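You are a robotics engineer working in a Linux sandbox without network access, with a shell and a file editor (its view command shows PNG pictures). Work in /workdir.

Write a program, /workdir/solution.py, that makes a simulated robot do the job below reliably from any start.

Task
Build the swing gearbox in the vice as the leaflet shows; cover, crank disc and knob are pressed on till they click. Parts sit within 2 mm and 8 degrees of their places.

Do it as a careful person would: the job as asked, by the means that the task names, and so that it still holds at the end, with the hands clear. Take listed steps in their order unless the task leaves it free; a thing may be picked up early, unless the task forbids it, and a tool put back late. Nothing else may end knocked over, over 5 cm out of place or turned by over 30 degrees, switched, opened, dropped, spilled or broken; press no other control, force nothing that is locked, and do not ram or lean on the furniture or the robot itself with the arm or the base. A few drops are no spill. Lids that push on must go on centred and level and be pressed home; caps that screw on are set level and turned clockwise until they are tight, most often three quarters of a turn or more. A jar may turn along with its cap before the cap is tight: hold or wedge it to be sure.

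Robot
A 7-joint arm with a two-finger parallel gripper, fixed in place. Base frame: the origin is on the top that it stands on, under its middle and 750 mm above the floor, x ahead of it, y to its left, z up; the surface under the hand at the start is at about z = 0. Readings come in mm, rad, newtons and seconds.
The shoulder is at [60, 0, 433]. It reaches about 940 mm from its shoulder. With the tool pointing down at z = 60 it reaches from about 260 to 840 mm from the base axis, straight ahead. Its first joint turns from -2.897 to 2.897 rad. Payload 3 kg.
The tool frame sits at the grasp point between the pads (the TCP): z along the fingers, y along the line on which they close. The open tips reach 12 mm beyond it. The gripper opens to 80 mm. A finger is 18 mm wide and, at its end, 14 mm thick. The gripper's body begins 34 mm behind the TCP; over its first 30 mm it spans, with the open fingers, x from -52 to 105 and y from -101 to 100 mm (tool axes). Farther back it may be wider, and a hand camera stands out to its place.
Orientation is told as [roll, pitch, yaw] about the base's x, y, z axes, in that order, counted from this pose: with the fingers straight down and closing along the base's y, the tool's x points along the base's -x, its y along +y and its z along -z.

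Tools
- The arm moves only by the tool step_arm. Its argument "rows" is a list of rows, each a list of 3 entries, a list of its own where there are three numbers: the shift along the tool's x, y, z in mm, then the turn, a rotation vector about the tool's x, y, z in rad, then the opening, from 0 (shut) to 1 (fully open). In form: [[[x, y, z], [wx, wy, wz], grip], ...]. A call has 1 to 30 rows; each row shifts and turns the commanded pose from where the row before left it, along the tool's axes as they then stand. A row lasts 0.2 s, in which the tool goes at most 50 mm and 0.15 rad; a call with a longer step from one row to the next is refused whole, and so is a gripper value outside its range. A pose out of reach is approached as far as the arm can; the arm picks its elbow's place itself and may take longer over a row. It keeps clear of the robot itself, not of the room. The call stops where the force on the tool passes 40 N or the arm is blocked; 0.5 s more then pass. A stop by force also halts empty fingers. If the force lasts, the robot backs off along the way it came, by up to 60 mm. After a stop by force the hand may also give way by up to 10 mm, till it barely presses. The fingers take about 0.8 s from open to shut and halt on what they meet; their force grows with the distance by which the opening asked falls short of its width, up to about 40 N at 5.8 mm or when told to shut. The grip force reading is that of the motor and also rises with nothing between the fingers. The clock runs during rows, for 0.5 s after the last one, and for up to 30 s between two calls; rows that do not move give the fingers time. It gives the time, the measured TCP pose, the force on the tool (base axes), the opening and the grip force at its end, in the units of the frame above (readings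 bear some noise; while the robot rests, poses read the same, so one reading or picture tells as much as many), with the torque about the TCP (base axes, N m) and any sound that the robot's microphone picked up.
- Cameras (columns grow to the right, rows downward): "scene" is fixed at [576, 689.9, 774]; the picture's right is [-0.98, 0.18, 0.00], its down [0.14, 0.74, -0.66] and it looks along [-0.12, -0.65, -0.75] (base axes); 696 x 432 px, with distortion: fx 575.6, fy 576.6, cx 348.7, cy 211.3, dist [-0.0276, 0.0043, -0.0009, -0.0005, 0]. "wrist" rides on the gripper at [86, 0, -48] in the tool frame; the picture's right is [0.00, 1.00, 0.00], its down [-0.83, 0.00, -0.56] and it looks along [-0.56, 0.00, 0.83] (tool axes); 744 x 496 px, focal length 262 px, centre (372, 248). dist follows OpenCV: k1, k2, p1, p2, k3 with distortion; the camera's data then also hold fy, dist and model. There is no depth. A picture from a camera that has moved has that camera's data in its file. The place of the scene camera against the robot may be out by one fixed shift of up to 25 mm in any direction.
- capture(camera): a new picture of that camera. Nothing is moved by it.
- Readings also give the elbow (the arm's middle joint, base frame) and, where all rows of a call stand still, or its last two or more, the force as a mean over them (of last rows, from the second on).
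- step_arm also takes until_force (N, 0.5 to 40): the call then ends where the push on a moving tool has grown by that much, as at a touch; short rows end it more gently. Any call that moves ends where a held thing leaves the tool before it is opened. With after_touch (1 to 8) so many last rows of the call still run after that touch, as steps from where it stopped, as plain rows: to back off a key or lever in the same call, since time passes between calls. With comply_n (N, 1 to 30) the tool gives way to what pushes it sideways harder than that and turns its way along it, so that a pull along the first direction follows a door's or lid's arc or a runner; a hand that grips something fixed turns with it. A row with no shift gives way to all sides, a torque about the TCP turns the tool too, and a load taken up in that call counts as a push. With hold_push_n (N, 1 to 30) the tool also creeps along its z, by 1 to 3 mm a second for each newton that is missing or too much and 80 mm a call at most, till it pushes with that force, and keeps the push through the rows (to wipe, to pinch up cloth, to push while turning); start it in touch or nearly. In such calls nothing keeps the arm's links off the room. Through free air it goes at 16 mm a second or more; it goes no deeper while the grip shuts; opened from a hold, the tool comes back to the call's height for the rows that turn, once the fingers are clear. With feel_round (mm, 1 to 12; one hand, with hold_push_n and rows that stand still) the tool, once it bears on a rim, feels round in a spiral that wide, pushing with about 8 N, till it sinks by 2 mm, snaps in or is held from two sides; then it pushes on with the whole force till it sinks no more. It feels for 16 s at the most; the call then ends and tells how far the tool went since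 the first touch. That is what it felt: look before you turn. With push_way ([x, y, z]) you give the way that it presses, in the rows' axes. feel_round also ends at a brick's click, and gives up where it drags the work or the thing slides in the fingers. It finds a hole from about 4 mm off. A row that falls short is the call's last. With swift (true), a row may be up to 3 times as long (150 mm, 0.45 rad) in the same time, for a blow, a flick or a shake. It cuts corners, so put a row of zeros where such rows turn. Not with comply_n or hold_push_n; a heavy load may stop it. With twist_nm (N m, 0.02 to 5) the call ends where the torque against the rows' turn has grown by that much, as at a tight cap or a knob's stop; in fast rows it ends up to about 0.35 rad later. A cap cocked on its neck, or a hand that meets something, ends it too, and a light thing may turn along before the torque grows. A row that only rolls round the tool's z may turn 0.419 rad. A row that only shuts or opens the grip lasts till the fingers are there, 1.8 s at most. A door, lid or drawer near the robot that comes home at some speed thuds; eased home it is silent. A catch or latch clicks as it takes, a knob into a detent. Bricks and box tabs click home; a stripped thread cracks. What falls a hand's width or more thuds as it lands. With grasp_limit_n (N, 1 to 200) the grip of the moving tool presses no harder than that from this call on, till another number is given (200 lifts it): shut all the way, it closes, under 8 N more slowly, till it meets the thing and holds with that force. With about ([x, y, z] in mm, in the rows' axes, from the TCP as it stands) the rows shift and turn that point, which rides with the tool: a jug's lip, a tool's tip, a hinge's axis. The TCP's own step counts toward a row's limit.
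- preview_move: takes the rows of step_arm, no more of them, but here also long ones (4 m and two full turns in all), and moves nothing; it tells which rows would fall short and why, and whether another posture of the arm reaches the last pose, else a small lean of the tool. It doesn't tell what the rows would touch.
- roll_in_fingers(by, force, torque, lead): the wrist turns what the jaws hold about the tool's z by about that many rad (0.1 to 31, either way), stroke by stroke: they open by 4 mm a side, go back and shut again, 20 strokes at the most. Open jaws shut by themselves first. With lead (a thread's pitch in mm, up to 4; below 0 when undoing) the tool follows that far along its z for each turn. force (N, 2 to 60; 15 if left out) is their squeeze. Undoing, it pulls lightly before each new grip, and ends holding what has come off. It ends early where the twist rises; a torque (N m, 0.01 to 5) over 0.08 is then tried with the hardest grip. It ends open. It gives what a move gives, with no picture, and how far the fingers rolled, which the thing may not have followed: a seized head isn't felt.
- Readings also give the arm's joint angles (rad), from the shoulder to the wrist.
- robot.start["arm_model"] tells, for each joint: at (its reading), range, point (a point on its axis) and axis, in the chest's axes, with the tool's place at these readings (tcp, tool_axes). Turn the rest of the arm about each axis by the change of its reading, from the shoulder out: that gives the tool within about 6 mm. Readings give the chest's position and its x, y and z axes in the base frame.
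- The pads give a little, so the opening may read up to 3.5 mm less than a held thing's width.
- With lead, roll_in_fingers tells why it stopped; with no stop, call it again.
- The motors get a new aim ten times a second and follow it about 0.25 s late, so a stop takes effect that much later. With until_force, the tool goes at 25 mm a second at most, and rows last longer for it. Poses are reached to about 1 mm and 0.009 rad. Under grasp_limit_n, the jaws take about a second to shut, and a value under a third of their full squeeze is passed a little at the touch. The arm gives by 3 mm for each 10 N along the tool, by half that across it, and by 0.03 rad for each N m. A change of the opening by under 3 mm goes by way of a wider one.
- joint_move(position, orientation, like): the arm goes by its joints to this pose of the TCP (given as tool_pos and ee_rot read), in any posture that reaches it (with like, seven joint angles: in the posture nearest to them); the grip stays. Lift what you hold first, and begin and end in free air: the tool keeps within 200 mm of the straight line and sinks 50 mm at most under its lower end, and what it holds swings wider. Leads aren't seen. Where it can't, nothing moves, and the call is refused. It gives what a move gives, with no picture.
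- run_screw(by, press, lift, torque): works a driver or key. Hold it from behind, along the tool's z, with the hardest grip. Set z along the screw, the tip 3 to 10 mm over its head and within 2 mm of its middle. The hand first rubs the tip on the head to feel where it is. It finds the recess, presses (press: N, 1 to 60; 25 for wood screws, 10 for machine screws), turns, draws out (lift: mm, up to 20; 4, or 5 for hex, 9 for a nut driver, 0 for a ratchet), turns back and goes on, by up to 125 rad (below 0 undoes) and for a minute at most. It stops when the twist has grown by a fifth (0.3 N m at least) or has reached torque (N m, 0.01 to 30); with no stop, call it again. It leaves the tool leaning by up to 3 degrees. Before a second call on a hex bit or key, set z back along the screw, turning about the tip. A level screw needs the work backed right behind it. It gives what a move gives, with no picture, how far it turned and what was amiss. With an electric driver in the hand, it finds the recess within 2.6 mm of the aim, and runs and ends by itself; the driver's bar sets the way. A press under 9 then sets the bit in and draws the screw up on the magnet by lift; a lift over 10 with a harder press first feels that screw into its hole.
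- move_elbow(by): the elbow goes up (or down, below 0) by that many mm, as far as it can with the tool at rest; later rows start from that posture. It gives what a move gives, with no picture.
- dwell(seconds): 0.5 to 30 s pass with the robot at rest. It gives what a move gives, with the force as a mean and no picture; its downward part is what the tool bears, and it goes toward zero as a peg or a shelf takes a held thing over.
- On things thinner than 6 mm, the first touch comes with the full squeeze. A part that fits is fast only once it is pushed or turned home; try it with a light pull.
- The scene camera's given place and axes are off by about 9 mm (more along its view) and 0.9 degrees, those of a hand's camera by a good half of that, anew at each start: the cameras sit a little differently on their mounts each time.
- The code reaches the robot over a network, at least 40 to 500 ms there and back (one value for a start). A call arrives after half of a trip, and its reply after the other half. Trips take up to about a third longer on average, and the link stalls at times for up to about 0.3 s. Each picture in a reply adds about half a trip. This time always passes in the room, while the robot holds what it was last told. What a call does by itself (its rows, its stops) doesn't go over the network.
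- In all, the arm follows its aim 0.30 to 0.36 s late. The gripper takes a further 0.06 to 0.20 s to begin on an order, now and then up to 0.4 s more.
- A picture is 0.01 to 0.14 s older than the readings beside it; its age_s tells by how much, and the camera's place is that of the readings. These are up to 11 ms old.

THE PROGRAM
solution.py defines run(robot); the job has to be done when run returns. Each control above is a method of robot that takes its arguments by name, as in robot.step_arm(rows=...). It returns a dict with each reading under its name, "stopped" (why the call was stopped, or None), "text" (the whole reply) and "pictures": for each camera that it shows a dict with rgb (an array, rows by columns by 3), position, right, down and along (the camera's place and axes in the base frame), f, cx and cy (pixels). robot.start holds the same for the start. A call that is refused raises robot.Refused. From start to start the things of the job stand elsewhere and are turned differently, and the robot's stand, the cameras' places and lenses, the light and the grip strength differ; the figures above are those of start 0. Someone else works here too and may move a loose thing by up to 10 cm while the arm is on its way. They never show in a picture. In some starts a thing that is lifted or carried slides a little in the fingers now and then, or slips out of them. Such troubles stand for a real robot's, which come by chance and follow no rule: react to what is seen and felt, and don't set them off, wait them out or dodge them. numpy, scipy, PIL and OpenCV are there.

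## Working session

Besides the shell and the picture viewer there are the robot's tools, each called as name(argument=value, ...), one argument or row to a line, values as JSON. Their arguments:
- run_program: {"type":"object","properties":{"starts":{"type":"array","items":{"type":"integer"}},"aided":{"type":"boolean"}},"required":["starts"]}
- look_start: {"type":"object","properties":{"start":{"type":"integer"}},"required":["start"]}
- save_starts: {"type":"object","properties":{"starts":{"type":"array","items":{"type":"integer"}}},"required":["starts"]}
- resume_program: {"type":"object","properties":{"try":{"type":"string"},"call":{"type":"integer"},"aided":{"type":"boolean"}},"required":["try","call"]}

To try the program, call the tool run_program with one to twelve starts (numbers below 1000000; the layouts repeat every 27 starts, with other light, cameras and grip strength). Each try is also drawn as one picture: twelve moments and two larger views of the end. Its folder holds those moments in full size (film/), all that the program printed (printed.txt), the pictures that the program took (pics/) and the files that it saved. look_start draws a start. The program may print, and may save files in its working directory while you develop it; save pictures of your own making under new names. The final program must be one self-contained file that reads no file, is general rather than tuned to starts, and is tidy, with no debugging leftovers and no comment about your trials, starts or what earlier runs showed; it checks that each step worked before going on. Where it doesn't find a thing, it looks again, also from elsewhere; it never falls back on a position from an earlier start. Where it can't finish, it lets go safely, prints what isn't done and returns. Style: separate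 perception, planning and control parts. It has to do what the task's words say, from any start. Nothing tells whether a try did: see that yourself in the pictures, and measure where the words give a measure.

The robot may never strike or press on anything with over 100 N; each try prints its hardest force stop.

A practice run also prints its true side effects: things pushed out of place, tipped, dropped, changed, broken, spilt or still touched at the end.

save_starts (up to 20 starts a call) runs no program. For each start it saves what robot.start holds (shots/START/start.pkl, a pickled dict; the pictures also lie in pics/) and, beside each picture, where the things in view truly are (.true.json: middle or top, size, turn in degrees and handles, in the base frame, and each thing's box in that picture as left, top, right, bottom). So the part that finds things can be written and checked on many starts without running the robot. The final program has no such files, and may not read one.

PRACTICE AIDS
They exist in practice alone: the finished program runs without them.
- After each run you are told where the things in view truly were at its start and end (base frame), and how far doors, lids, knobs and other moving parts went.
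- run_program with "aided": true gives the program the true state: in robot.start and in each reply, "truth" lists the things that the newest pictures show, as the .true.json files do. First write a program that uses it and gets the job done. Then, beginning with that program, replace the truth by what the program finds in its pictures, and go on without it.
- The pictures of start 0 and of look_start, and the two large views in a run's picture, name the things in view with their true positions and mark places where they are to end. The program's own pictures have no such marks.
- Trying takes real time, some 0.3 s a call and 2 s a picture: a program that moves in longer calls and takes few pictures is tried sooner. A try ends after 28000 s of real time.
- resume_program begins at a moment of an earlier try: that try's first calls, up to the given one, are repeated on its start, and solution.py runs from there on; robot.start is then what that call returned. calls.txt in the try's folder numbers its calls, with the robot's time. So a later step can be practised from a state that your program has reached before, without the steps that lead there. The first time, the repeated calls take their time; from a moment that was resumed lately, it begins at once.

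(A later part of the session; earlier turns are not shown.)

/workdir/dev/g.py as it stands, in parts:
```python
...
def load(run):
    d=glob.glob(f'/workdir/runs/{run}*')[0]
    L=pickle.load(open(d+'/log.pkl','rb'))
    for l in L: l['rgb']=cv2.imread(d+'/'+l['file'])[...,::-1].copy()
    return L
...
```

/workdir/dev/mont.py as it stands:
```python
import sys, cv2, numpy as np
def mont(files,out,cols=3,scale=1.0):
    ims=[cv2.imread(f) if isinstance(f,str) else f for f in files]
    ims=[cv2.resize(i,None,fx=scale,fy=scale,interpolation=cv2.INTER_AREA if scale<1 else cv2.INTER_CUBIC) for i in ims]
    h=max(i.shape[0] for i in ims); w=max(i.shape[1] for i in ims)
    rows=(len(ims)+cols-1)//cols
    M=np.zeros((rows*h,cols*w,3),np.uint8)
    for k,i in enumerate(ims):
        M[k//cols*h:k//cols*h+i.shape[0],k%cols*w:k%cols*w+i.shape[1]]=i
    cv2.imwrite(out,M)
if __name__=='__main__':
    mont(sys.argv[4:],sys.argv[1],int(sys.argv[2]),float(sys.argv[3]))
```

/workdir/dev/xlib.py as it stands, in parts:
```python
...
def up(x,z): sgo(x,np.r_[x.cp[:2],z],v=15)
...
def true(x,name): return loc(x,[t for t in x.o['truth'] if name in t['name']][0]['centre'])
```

View /workdir/v/a.png

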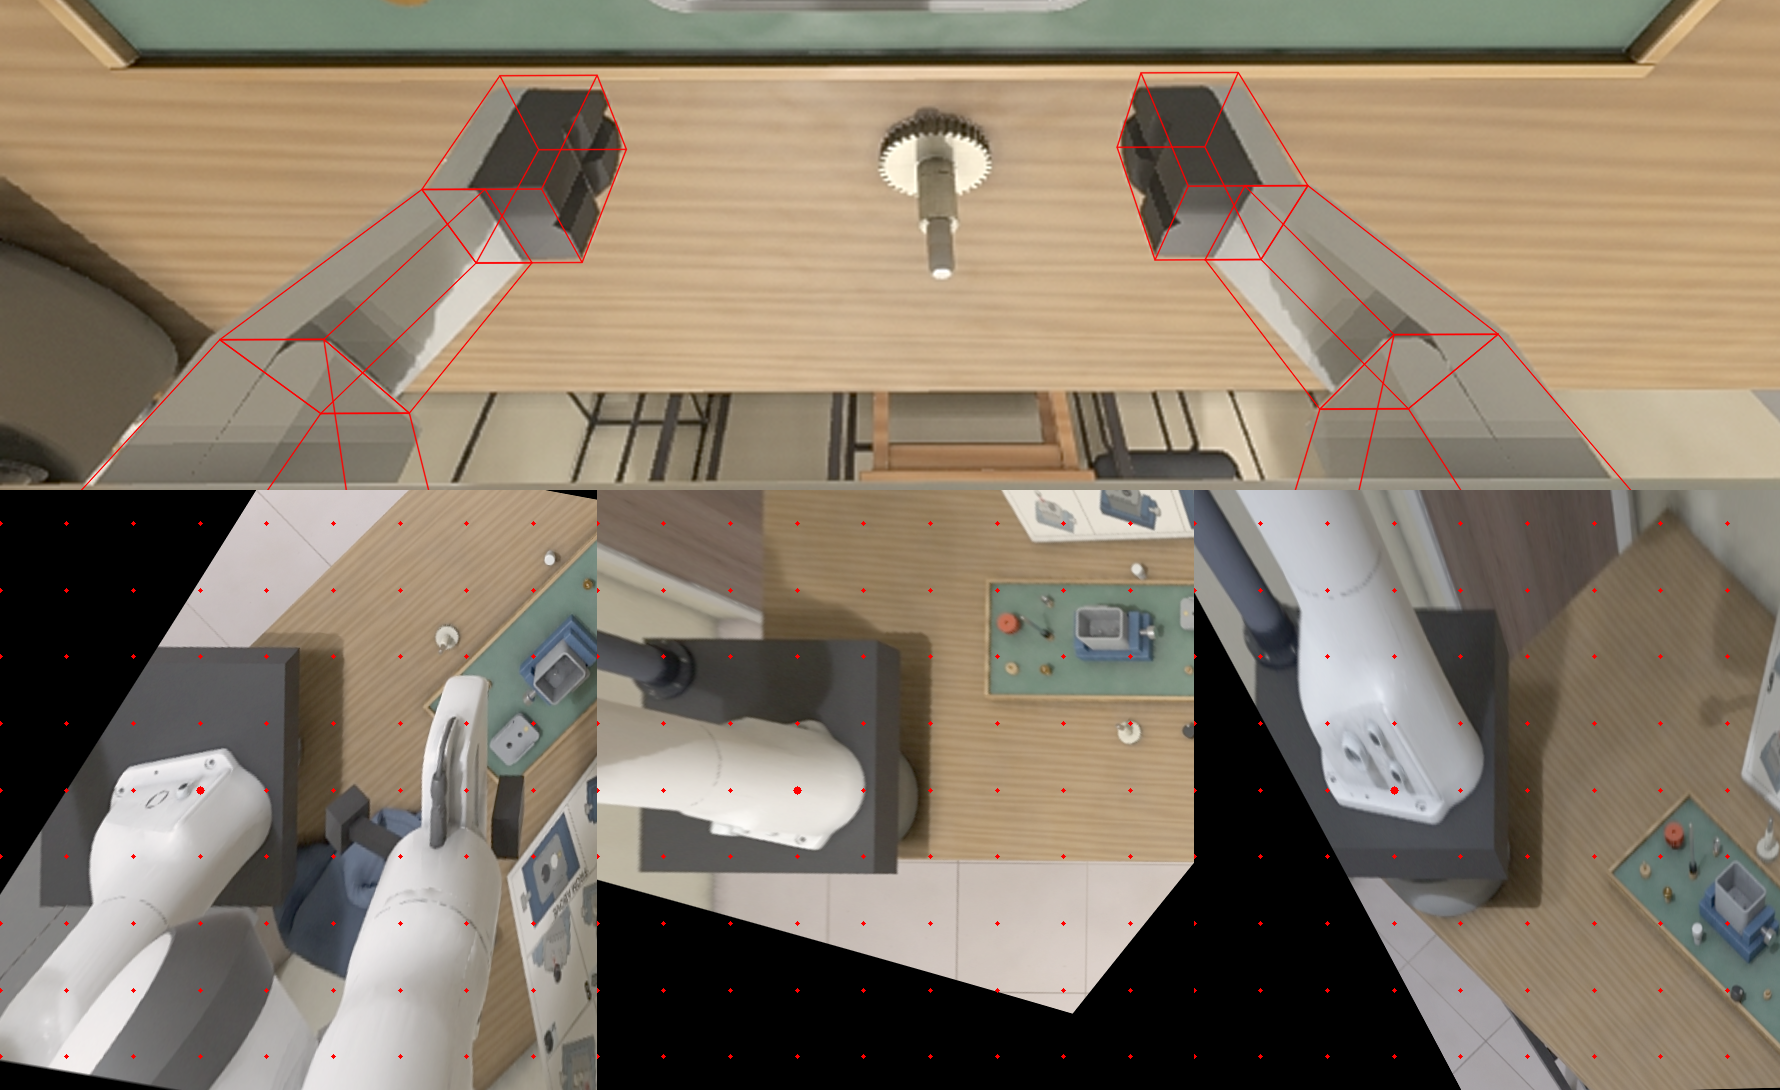

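```bash
cd /workdir && cat > src/00_geometry.py <<'E'
"""Builds the swing gearbox in the vice, part by part, as the leaflet shows.

The file has six sections: geometry, models, perception, planning, control and the job.
Lengths are in mm and angles in degrees, except joint angles (rad).
A pose is a 4 x 4 matrix, in the robot's base frame unless said otherwise.
"""
import itertools
from dataclasses import dataclass, replace
from functools import cached_property

import cv2
import numpy as np
from numpy.linalg import inv, norm
from scipy.optimize import least_squares
from scipy.spatial.transform import Rotation


class Setback(Exception):
    """A step did not work; the message says what was seen or felt."""


# ======================================================================================
# Geometry
# ======================================================================================

def shift(x=0.0, y=0.0, z=0.0):
    pose = np.eye(4)
    pose[:3, 3] = x, y, z
    return pose


def turn(x=0.0, y=0.0, z=0.0):
    """The pose that turns by this rotation vector."""
    pose = np.eye(4)
    pose[:3, :3] = cv2.Rodrigues(np.radians([x, y, z], dtype=float))[0]
    return pose


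def carry(pose, points):
    return np.asarray(points) @ pose[:3, :3].T + pose[:3, 3]


def nudged(pose, frame, motion):
    """The pose after three shifts and three turns along and about the axes of a frame."""
    return frame @ shift(*motion[:3]) @ turn(*motion[3:]) @ inv(frame) @ pose


def rotation_between(first, second):
    """The rotation vector (rad) from one pose to another, in the axes of the first."""
    return Rotation.from_matrix(first[:3, :3].T @ second[:3, :3]).as_rotvec()


def tilt_of(pose):
    return np.degrees(np.arccos(np.clip(pose[2, 2], -1, 1)))


def yaw_of(pose):
    return np.degrees(np.arctan2(-pose[0, 1], pose[1, 1]))


def wrapped(angle):
    return (angle + 180) % 360 - 180


@dataclass(frozen=True)
class Prism:
    """An upright prism with rounded corners; boxes and cylinders are special cases."""
    centre: tuple
    half: tuple
    corner: float
    colour: str
    foot_scale: float = 1.0

    @cached_property
    def rims(self):
        """Points round the bottom rim, those round the top rim, and the outward normals."""
        straight = np.array(self.half[:2]) - self.corner
        spacing = max(1.5, max(self.half[:2]) / 20)
        points, normals = [], []
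        for quarter, signs in enumerate([(1, 1), (-1, 1), (-1, -1), (1, -1)]):
            start, end = straight * signs, straight * (-signs[1], signs[0])
            steps = max(5, round(self.corner)) if self.corner else 0
            for angle in np.pi / 2 * (quarter + np.arange(steps) / max(steps, 1)):
                normals.append(np.array([np.cos(angle), np.sin(angle)]))
                points.append(start + self.corner * normals[-1])
            angle = np.pi / 2 * (quarter + 1)
            for point in np.linspace(start, end, int(np.ceil(norm(end - start) / spacing)), False):
                normals.append(np.array([np.cos(angle), np.sin(angle)]))
                points.append(point)
        points, normals = (np.pad(rows, ((0, 0), (0, 1))) for rows in (points, normals))
        rise = np.array([0, 0, self.half[2]])
        return self.centre + points * self.foot_scale - rise, self.centre + points + rise, normals


def box(xs, ys, zs, colour, corner=0.0):
    spans = np.array([xs, ys, zs], float)
    return Prism(tuple(spans.mean(1)), tuple(np.ptp(spans, axis=1) / 2), corner, colour)


def cylinder(radius, zs, colour, at=(0, 0), foot_scale=1.0):
    half = (radius, radius, (zs[1] - zs[0]) / 2)
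    return Prism((*at, (zs[0] + zs[1]) / 2), half, radius, colour, foot_scale)


def spot(radius, z, colour, at=(0, 0)):
    return cylinder(radius, (z, z), colour, at)


class Shape:
    """Solid prisms, and flat marks on them. Marks at z = 0 face down, the others up."""

    def __init__(self, solids, marks=(), outlined=True):
        self.solids, self.marks, self.outlined = list(solids), list(marks), outlined
        self.centres = np.array([solid.centre for solid in solids])
        self.halves = np.array([solid.half for solid in solids])
        self.corners = np.array([solid.corner for solid in solids])
        self.low = (self.centres - self.halves).min(0)
        self.high = (self.centres + self.halves).max(0)
        self.middle = np.average(self.centres, axis=0, weights=self.halves.prod(1))
        self.points = np.vstack([rim for solid in solids for rim in solid.rims[:2]])
        self.radius = norm(self.points - self.middle, axis=1).max()

    def distance(self, points, limit):
        """The signed distance of each point from the solids, up to a limit."""
        result = np.full(points.shape[:-1], float(limit))
        near = ((points > self.low - limit) & (points < self.high + limit)).all(-1)
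        excess = np.abs(points[near][:, None] - self.centres) - self.halves
        flat = self._beyond(excess[..., 0] + self.corners, excess[..., 1] + self.corners)
        result[near] = self._beyond(flat - self.corners, excess[..., 2]).min(1, initial=limit)
        return result

    @staticmethod
    def _beyond(a, b):
        return np.hypot(np.maximum(a, 0), np.maximum(b, 0)) + np.minimum(np.maximum(a, b), 0)


@dataclass(frozen=True, eq=False)
class Body:
    """A shape at a pose."""
    shape: Shape
    pose: np.ndarray

    @property
    def middle(self):
        return carry(self.pose, self.shape.middle)

    @property
    def points(self):
        return carry(self.pose, self.shape.points)

    def at(self, pose):
        return Body(self.shape, pose)


def distance_to(bodies, points, limit):
    """The signed distance of each point from the nearest body, up to a limit."""
    return np.min([body.shape.distance(carry(inv(body.pose), points), limit)
                   for body in bodies], axis=0)


def in_sight(points, eye, bodies):
    """Tells for each point whether the line from it to the eye passes all bodies."""
    rays = eye - points
    lengths = norm(rays, axis=1, keepdims=True)
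    steps = np.minimum(np.r_[0.5, 1, 2:120:2.5], lengths) / lengths
    return distance_to(bodies, points[:, None] + steps[..., None] * rays[:, None], 0).min(1) > -0.2


E
cat > src/10_models.py <<'E'
# ======================================================================================
# Models: the sizes of the workplace, the parts and the hand
# ======================================================================================

def walls(outer, inner, zs, colour):
    """Four boxes that fill the space between two rectangles of these half sizes."""
    return [side for s in (1, -1) for side in (
        box((s * inner[0], s * outer[0]), (-inner[1], inner[1]), zs, colour),
        box((-inner[0], inner[0]), (s * inner[1], s * outer[1]), zs, colour))]


def peg(at, radius, height, pin_radius, pin_top):
    return [cylinder(radius, (8, height), 'wood', at),
            cylinder(pin_radius, (height, pin_top), 'wood', at)]


# The tray's frame lies on the table under its middle: x towards the vice's handle, y towards
# the leaflet. The vice has a frame of its own, which nearly matches the tray's.
TRAY_FLOOR = 8.0
TRAY_INSIDE = (214, 94)
TRAY = Shape(
    [box((-220, 220), (-100, 100), (0, TRAY_FLOOR - 0.1), 'wood'),
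     box((-214, 214), (-94, 94), (4, TRAY_FLOOR), 'green'),
     *walls((220, 100), TRAY_INSIDE, (4, 13), 'wood'),
     *peg((-115, -55), 5, 18, 2, 21), *peg((-115, 5), 7, 14, 2, 21),
     *peg((-115, 60), 6, 14, 3, 20), *peg((-175, 20), 7, 16, 2.5, 22),
     *peg((-175, -48), 10, 14, 2.5, 22), *peg((120, -50), 7, 14, 3.5, 19),
     *peg((175, -50), 6, 14, 2.5, 20),
     box((119, 129), (22, 58), (8, 16), 'wood'), box((161, 171), (22, 58), (8, 16), 'wood')],
    [box((-214, 214), (-94, 94), (12.7, 12.7), None)], outlined=False)
VICE = Shape(
    [box((-60, 60), (-36, 36), (8, 28), 'blue'),
     box((36, 52), (-30, 30), (28, 42), 'blue'), box((-52, -36), (-30, 30), (28, 42), 'blue'),
     box((52, 66), (-4, 4), (31, 39), 'steel'), box((66, 76), (-9, 9), (26, 44), 'steel'),
     box((-31, 7), (25, 40), (37, 55), 'grey'), box((-36, 36), (-25, 25), (28, 32), 'grey', 7),
     *walls((36, 25), (33, 22), (32, 62), 'grey'),
     cylinder(2.5, (32, 44), 'grey', (11, 0)), cylinder(2, (32, 39.5), 'grey', (-13, 0))],
    [box((-36.1, 36.1), (-25.1, 25.1), (61.7, 61.7), None, 8),
     box((-33, 33), (-22, 22), (61.7, 61.7), None, 5)], outlined=False)
ROOM = Shape([box((-900, 900), (-900, 440), (-100, 0), None),        # table
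              box((-900, 900), (440, 600), (0, 1200), None),         # wall
              box((-900, 900), (70, 440), (612, 1200), None)])       # shelves
STAND = Shape([box((-220, 175), (-150, 250), (0, 140), 'black')])
LEAFLET = Shape([box((-210, 210), (0, 300), (-30, 0), 'paper')])
LEAFLET_SLOPE = 62


@dataclass(frozen=True)
class Grip:
    """A stretch of a part's axis where the fingers can take it, and its width there."""
    low: float
    high: float
    width: float


@dataclass(frozen=True, eq=False)
class Part:
    """A part. Its frame is at the middle of its foot, with z along its bore."""
    name: str
    shape: Shape
    rack: tuple            # its place on the tray's pegs
    seat: tuple            # its place in the finished gearbox, in the vice's frame
    entry: float           # height in the vice's frame at which it meets its pin or shaft
    grips: tuple           # the first is the one for fitting it
    tips: float            # height of the fingertips over its foot for fitting it
    let_go: float = None   # height at which it is left to slide home, if the hand can't follow
    clicks: bool = False
    keyed: bool = False    # its turn about z matters
    reversible: bool = False
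    lean: float = 0.0      # lean of the hand that keeps a finger off the housing's wall
    squeeze: float = 40.0


WASHER = Part(
    'thrust washer',
    Shape([cylinder(7.9, (0, 3), 'brass')], [spot(3, 0, None), spot(3, 3, None)]),
    rack=(-115, -55, 18), seat=(11, 0, 32), entry=44, grips=(Grip(0, 3, 16),), tips=-0.5,
    let_go=41, reversible=True, lean=6)
GEAR = Part(
    'crank gear',
    Shape([cylinder(18.3, (0, 6), 'cream'), cylinder(6, (6, 27), 'cream'),
           cylinder(4, (27, 41), 'steel')], [spot(2.9, 0, 'hole')]),
    rack=(-175, -48, 14), seat=(11, 0, 35), entry=44,
    grips=(Grip(27, 41, 8), Grip(6, 27, 12)), tips=28.5)
SHAFT = Part(
    'clutch shaft',
    Shape([cylinder(5.5, (0, 10), 'black'), cylinder(3, (10, 56), 'steel')]),
    rack=(-115, 5, 14), seat=(-13, 0, 32), entry=41, grips=(Grip(30, 56, 6),), tips=40)
WHEEL = Part(
    'worm wheel',
    Shape([cylinder(15, (0, 8), 'red')], [spot(3.2, 0, None), spot(3.2, 8, None)]),
    rack=(-175, 20, 16), seat=(-13, 0, 42), entry=88, grips=(Grip(0, 8, 29),), tips=1,
    let_go=63.5, reversible=True)
SPRING = Part(
    'clutch spring',
    Shape([cylinder(5.5, (0, 11), 'wire')]),
    rack=(-115, 60, 14), seat=(-13, 0, 50), entry=88, grips=(Grip(0, 11, 11),), tips=3,
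    let_go=61.5, reversible=True, squeeze=20)
COVER = Part(
    'gearbox cover',
    Shape([box((-36, 36), (-25, 25), (0, 5), 'grey', 8),
           box((-20, 20), (22, 25), (5, 9), 'grey'), box((-20, 20), (-25, -22), (5, 9), 'grey')],
          [spot(3.7, 5, None, (-13, 0)), spot(4.9, 5, None, (11, 0)),
           spot(3, 5, 'yellow', (-27, 0))]),
    rack=(145, 40, 16), seat=(0, 0, 62), entry=88, grips=(Grip(0, 9, 50),), tips=1,
    clicks=True, keyed=True)
DISC = Part(
    'crank disc',
    Shape([cylinder(11, (0, 11), 'black'), cylinder(2, (11, 16), 'steel', (7.5, 0))],
          [spot(4.3, 0, None)]),
    rack=(120, -50, 14), seat=(11, 0, 68), entry=76, grips=(Grip(0, 11, 22),), tips=4.5,
    clicks=True, keyed=True)
KNOB = Part(
    'pull knob',
    Shape([cylinder(7, (0, 9), 'white'), cylinder(8.5, (9, 17), 'white', foot_scale=0.8),
           cylinder(8.5, (17, 21), 'white')], [spot(3.4, 0, 'hole')]),
    rack=(175, -50, 14), seat=(-13, 0, 79), entry=88, grips=(Grip(9, 21, 17),), tips=8,
    clicks=True)
PARTS = (WASHER, GEAR, SHAFT, WHEEL, SPRING, COVER, DISC, KNOB)     # in the leaflet's order

# The hand, in the tool's frame, as stacks of cross-sections: (z, x from, x to, y from, y to).
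# A finger's y counts from its pad.
FULL_OPENING = 80.0
TIP = 12.3
FINGER = ((TIP, -5.5, 5.5, 0, 14.2), (11.1, -7.9, 7.9, 0, 14.2), (8.5, -9, 9, 0, 14.3),
          (-5.4, -9, 9, 0, 14.8), (-5.5, -9, 9, 7, 14.8), (-22, -10, 10, 14, 25),
          (-36, -10.5, 10.5, 0, 27))
HAND = (((-34, -19, 19, -101, 101), (-120, -28, 28, -104, 104), (-155, -34, 34, -108, 108)),
        ((-59, -53, -28, -50, 50), (-100, -53, -28, -50, 50)),
        ((-62, 98, 104, -16, 16), (-77, 75, 111, -16, 16), (-86, 70, 116, -16, 16),
         (-102, 30, 95, -16, 16)))
FINGERS_DOWN = turn(y=180)


def hand_sections(opening):
    """The corners of the cross-sections of both fingers, then those of the rest of the hand."""
    def corners(stack):
        return np.array([[(x0, y0, z), (x1, y0, z), (x1, y1, z), (x0, y1, z)]
                         for z, x0, x1, y0, y1 in stack], float)
    finger = corners(FINGER) + (0, opening / 2, 0)
    return [finger, finger * (1, -1, 1)] + [corners(stack) for stack in HAND]


def tool_turn(yaw, pitch=0.0):
    """A tool's turn. Yaw is where its camera faces; pitch swings the fingers that way."""
    return turn(z=yaw) @ turn(y=-pitch) @ FINGERS_DOWN


E
cat > dev/t_col.py <<'E'
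import sys,pickle,json; sys.path.insert(0,'/workdir/dev')
exec(open('/workdir/src/00_geometry.py').read()+open('/workdir/src/10_models.py').read())
np.set_printoptions(precision=2,suppress=True,linewidth=200)
def truth_tray(n):
    for c in('scene','wrist'):
        import glob
        for f in glob.glob(f'/workdir/shots/{n}/pics/*{c}.true.json'):
            T=json.load(open(f)); T=T if isinstance(T,list) else T['things']
            for t in T:
                if t['name']=='gearbox tray':
                    A=turn(z=t['yaw']); p=np.round(A[:3,:3].T@t['centre']/5)*5; return A@shift(p[0],p[1],0)
if __name__=='__main__':
  for n in range(0,28):
    s=pickle.load(open(f'/workdir/shots/{n}/start.pkl','rb')); T=truth_tray(n); o=f'{n:2d} '
    for c in('scene','wrist'):
        l=s['pictures'][c]; R=np.c_[l['right'],l['down'],l['along']]
        for ys in((-80,80),(-250,-130)):
            X,Y=np.meshgrid(np.arange(-200,200,5),np.arange(*ys,5)); P=carry(T,np.stack([X,Y,0*X+8],-1).reshape(-1,3)); Xc=(P-l['position'])@R; u=(Xc[:,:2]/Xc[:,2:]*l['f']+[l['cx'],l['cy']]).astype(int)
            ok=(Xc[:,2]>0)&(u>0).all(1)&(u[:,0]<l['rgb'].shape[1])&(u[:,1]<(432 if c=='scene' else 320))
            if ok.sum()<100: o+=' '*22; continue
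            v=np.log(l['rgb'][u[ok,1],u[ok,0]]+4.); o+='%5.2f %5.2f %4.1f    | '%(np.median(v[:,0]-v[:,1]),np.median(v[:,2]-v[:,1]),np.median(v[:,1]))
    print(o,l['f'],l['cx'],l['rgb'].shape[:2],'dist' in l)
E
python dev/t_col.py
```

```text
 0 -0.22 -0.12  4.5    |  0.23 -0.32  4.7    | -0.28 -0.11  4.5    |  0.17 -0.28  4.7    |  262.1 372.0 (496, 744) False
 1 -0.24 -0.10  4.5    |  0.22 -0.33  4.6    | -0.24 -0.09  4.4    |  0.17 -0.21  4.7    |  262.1 372.0 (496, 744) False
 2 -0.22 -0.14  4.1    |  0.23 -0.33  4.6    | -0.20 -0.18  3.8    |  0.26 -0.38  4.4    |  262.1 372.0 (496, 744) False
 3 -0.22 -0.10  4.3    |  0.22 -0.27  4.7    | -0.26 -0.09  4.3    |  0.19 -0.29  4.7    |  262.1 372.0 (496, 744) False
 4 -0.17 -0.17  4.4    |  0.30 -0.40  4.6    | -0.21 -0.13  4.5    |  0.20 -0.26  4.7    |  262.1 372.0 (496, 744) False
 5 -0.25 -0.10  4.5    |  0.21 -0.31  4.7    | -0.28 -0.08  4.5    |  0.16 -0.25  4.8    |  262.1 372.0 (496, 744) False
 6 -0.20 -0.14  4.5    |  0.26 -0.36  4.6    | -0.22 -0.14  4.6    |  0.20 -0.27  4.9    |  262.1 372.0 (496, 744) False
 7 -0.22 -0.16  4.7    |  0.22 -0.37  4.9    | -0.23 -0.15  4.7    |  0.20 -0.33  4.9    |  262.1 372.0 (496, 744) False
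 8 -0.26 -0.08  4.4    |  0.20 -0.29  4.6    | -0.26 -0.07  4.5    |  0.16 -0.20  4.8    |  262.1 372.0 (496, 744) False
 9 -0.25 -0.11  4.5    |  0.21 -0.31  4.7    | -0.25 -0.13  4.5    |  0.20 -0.30  4.7    |  262.1 372.0 (496, 744) False
10 -0.24 -0.13  4.5    |  0.23 -0.34  4.6    | -0.22 -0.14  4.5    |  0.19 -0.27  4.8    |  262.1 372.0 (496, 744) False
11 -0.26 -0.14  4.4    |  0.21 -0.36  4.6    | -0.21 -0.13  4.5    |  0.23 -0.29  4.7    |  262.1 372.0 (496, 744) False
12 -0.21 -0.18  4.6    |  0.25 -0.39  4.7    | -0.16 -0.20  4.6    |  0.22 -0.32  4.9    |  262.1 372.0 (496, 744) False
13 -0.27 -0.13  4.5    |  0.19 -0.34  4.7    | -0.28 -0.08  4.6    |  0.10 -0.20  4.9    |  262.1 372.0 (496, 744) FalseTraceback (most recent call last):
  File "/workdir/dev/t_col.py", line 18, in <module>
    X,Y=np.meshgrid(np.arange(-200,200,5),np.arange(*ys,5)); P=carry(T,np.stack([X,Y,0*X+8],-1).reshape(-1,3)); Xc=(P-l['position'])@R; u=(Xc[:,:2]/Xc[:,2:]*l['f']+[l['cx'],l['cy']]).astype(int)
                                                               ~~~~~^^^^^^^^^^^^^^^^^^^^^^^^^^^^^^^^^^^^^^^^^^
  File "<string>", line 40, in carry
TypeError: 'NoneType' object is not subscriptable
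```

```bash
cd /workdir && cat dev/layouts.py; python - <<'E'
s=open('dev/t_col.py').read()
s=s.replace("""if t['name']=='gearbox tray':
                    A=turn(z=t['yaw']); p=np.round(A[:3,:3].T@t['centre']/5)*5; return""","""if t['name']=='gearbox cover':
                    A=turn(z=t['yaw']); p=np.round(A[:3,:3].T@t['centre']/5)*5-[145,40,0]; return""")
open('dev/t_col.py','w').write(s)
E
python dev/t_col.py | tail -14; python dev/mont.py v/a.png 4 .6 $(for n in 2 7 14 20 21 22; do ls shots/$n/pics/*scene.png shots/$n/pics/*wrist.png; done)
```

```text
import json,pickle,numpy as np,sys
for s in map(int,sys.argv[1:]):
    d=pickle.load(open(f'shots/{s}/start.pkl','rb'))
    T={}
    for c in('scene','wrist'):
        for t in json.load(open(f'shots/{s}/pics/000_{c}.true.json'))['things']: T[t['name']]=t
    tr=T['gearbox cover']; a=np.radians(tr['yaw']); R=np.array([[np.cos(a),np.sin(a)],[-np.sin(a),np.cos(a)]])
    c=np.array(tr['centre'][:2])-R.T@[145,40]
    o=f"{s} tcp{np.round(d['tool_pos']).astype(int).tolist()} tray{c.round()} {tr['yaw']} :"
    for n,t in sorted(T.items()):
        if n in('crank disc','crank gear','pull knob') or 'leaf' in n or 'shorts' in n:
            o+=f" {n.split()[1][:4]}{np.round(R@(np.array(t['centre'][:2])-c)).astype(int).tolist()} z{t['centre'][2]:.0f} T{t.get('tilt')} |"
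    print(o)
14 -0.21 -0.12  4.5    |  0.23 -0.31  4.7    | -0.19 -0.13  4.3    |  0.24 -0.27  4.6    |  262.1 372.0 (496, 744) False
15 -0.22 -0.15  4.0    |  0.22 -0.34  4.6    | -0.19 -0.15  4.3    |  0.24 -0.35  4.9    |  262.1 372.0 (496, 744) False
16 -0.27 -0.08  4.3    |  0.20 -0.30  4.5    | -0.28 -0.06  4.4    |  0.15 -0.21  4.6    |  262.1 372.0 (496, 744) False
17 -0.30 -0.08  4.4    |  0.18 -0.29  4.6    | -0.22 -0.11  4.6    |  0.18 -0.23  4.9    |  262.1 372.0 (496, 744) False
18 -0.20 -0.14  4.3    |  0.27 -0.37  4.5    | -0.18 -0.11  4.4    |  0.22 -0.24  4.6    |  262.1 372.0 (496, 744) False
19 -0.22 -0.17  4.7    |  0.23 -0.37  4.9    | -0.29 -0.14  4.7    |  0.11 -0.29  4.9    |  262.1 372.0 (496, 744) False
20 -0.29 -0.10  4.4    |  0.18 -0.32  4.6    | -0.30 -0.09  4.5    |  0.15 -0.28  4.7    |  262.1 372.0 (496, 744) False
21 -0.26 -0.13  4.2    |  0.20 -0.35  4.4    | -0.17 -0.14  4.1    |  0.28 -0.37  4.3    |  262.1 372.0 (496, 744) False
22 -0.18 -0.16  4.4    |  0.27 -0.40  4.5    | -0.17 -0.17  4.6    |  0.24 -0.31  4.9    |  262.1 372.0 (496, 744) False
23 -0.23 -0.11  4.3    |  0.22 -0.32  4.6    | -0.31 -0.05  4.3    |  0.16 -0.28  4.5    |  262.1 372.0 (496, 744) False
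24 -0.27 -0.13  4.5    |  0.20 -0.36  4.6    | -0.21 -0.14  4.7    |  0.18 -0.26  5.0    |  262.1 372.0 (496, 744) False
25 -0.17 -0.13  4.6    |  0.28 -0.34  4.8    | -0.20 -0.14  4.5    |  0.24 -0.30  4.7    |  262.1 372.0 (496, 744) False
26 -0.24 -0.11  4.2    |  0.21 -0.30  4.7    | -0.27 -0.07  4.1    |  0.20 -0.28  4.5    |  262.1 372.0 (496, 744) False
27 -0.31 -0.04  4.5    |  0.15 -0.25  4.6    | -0.25 -0.08  4.5    |  0.19 -0.24  4.6    |  262.1 372.0 (496, 744) False
```

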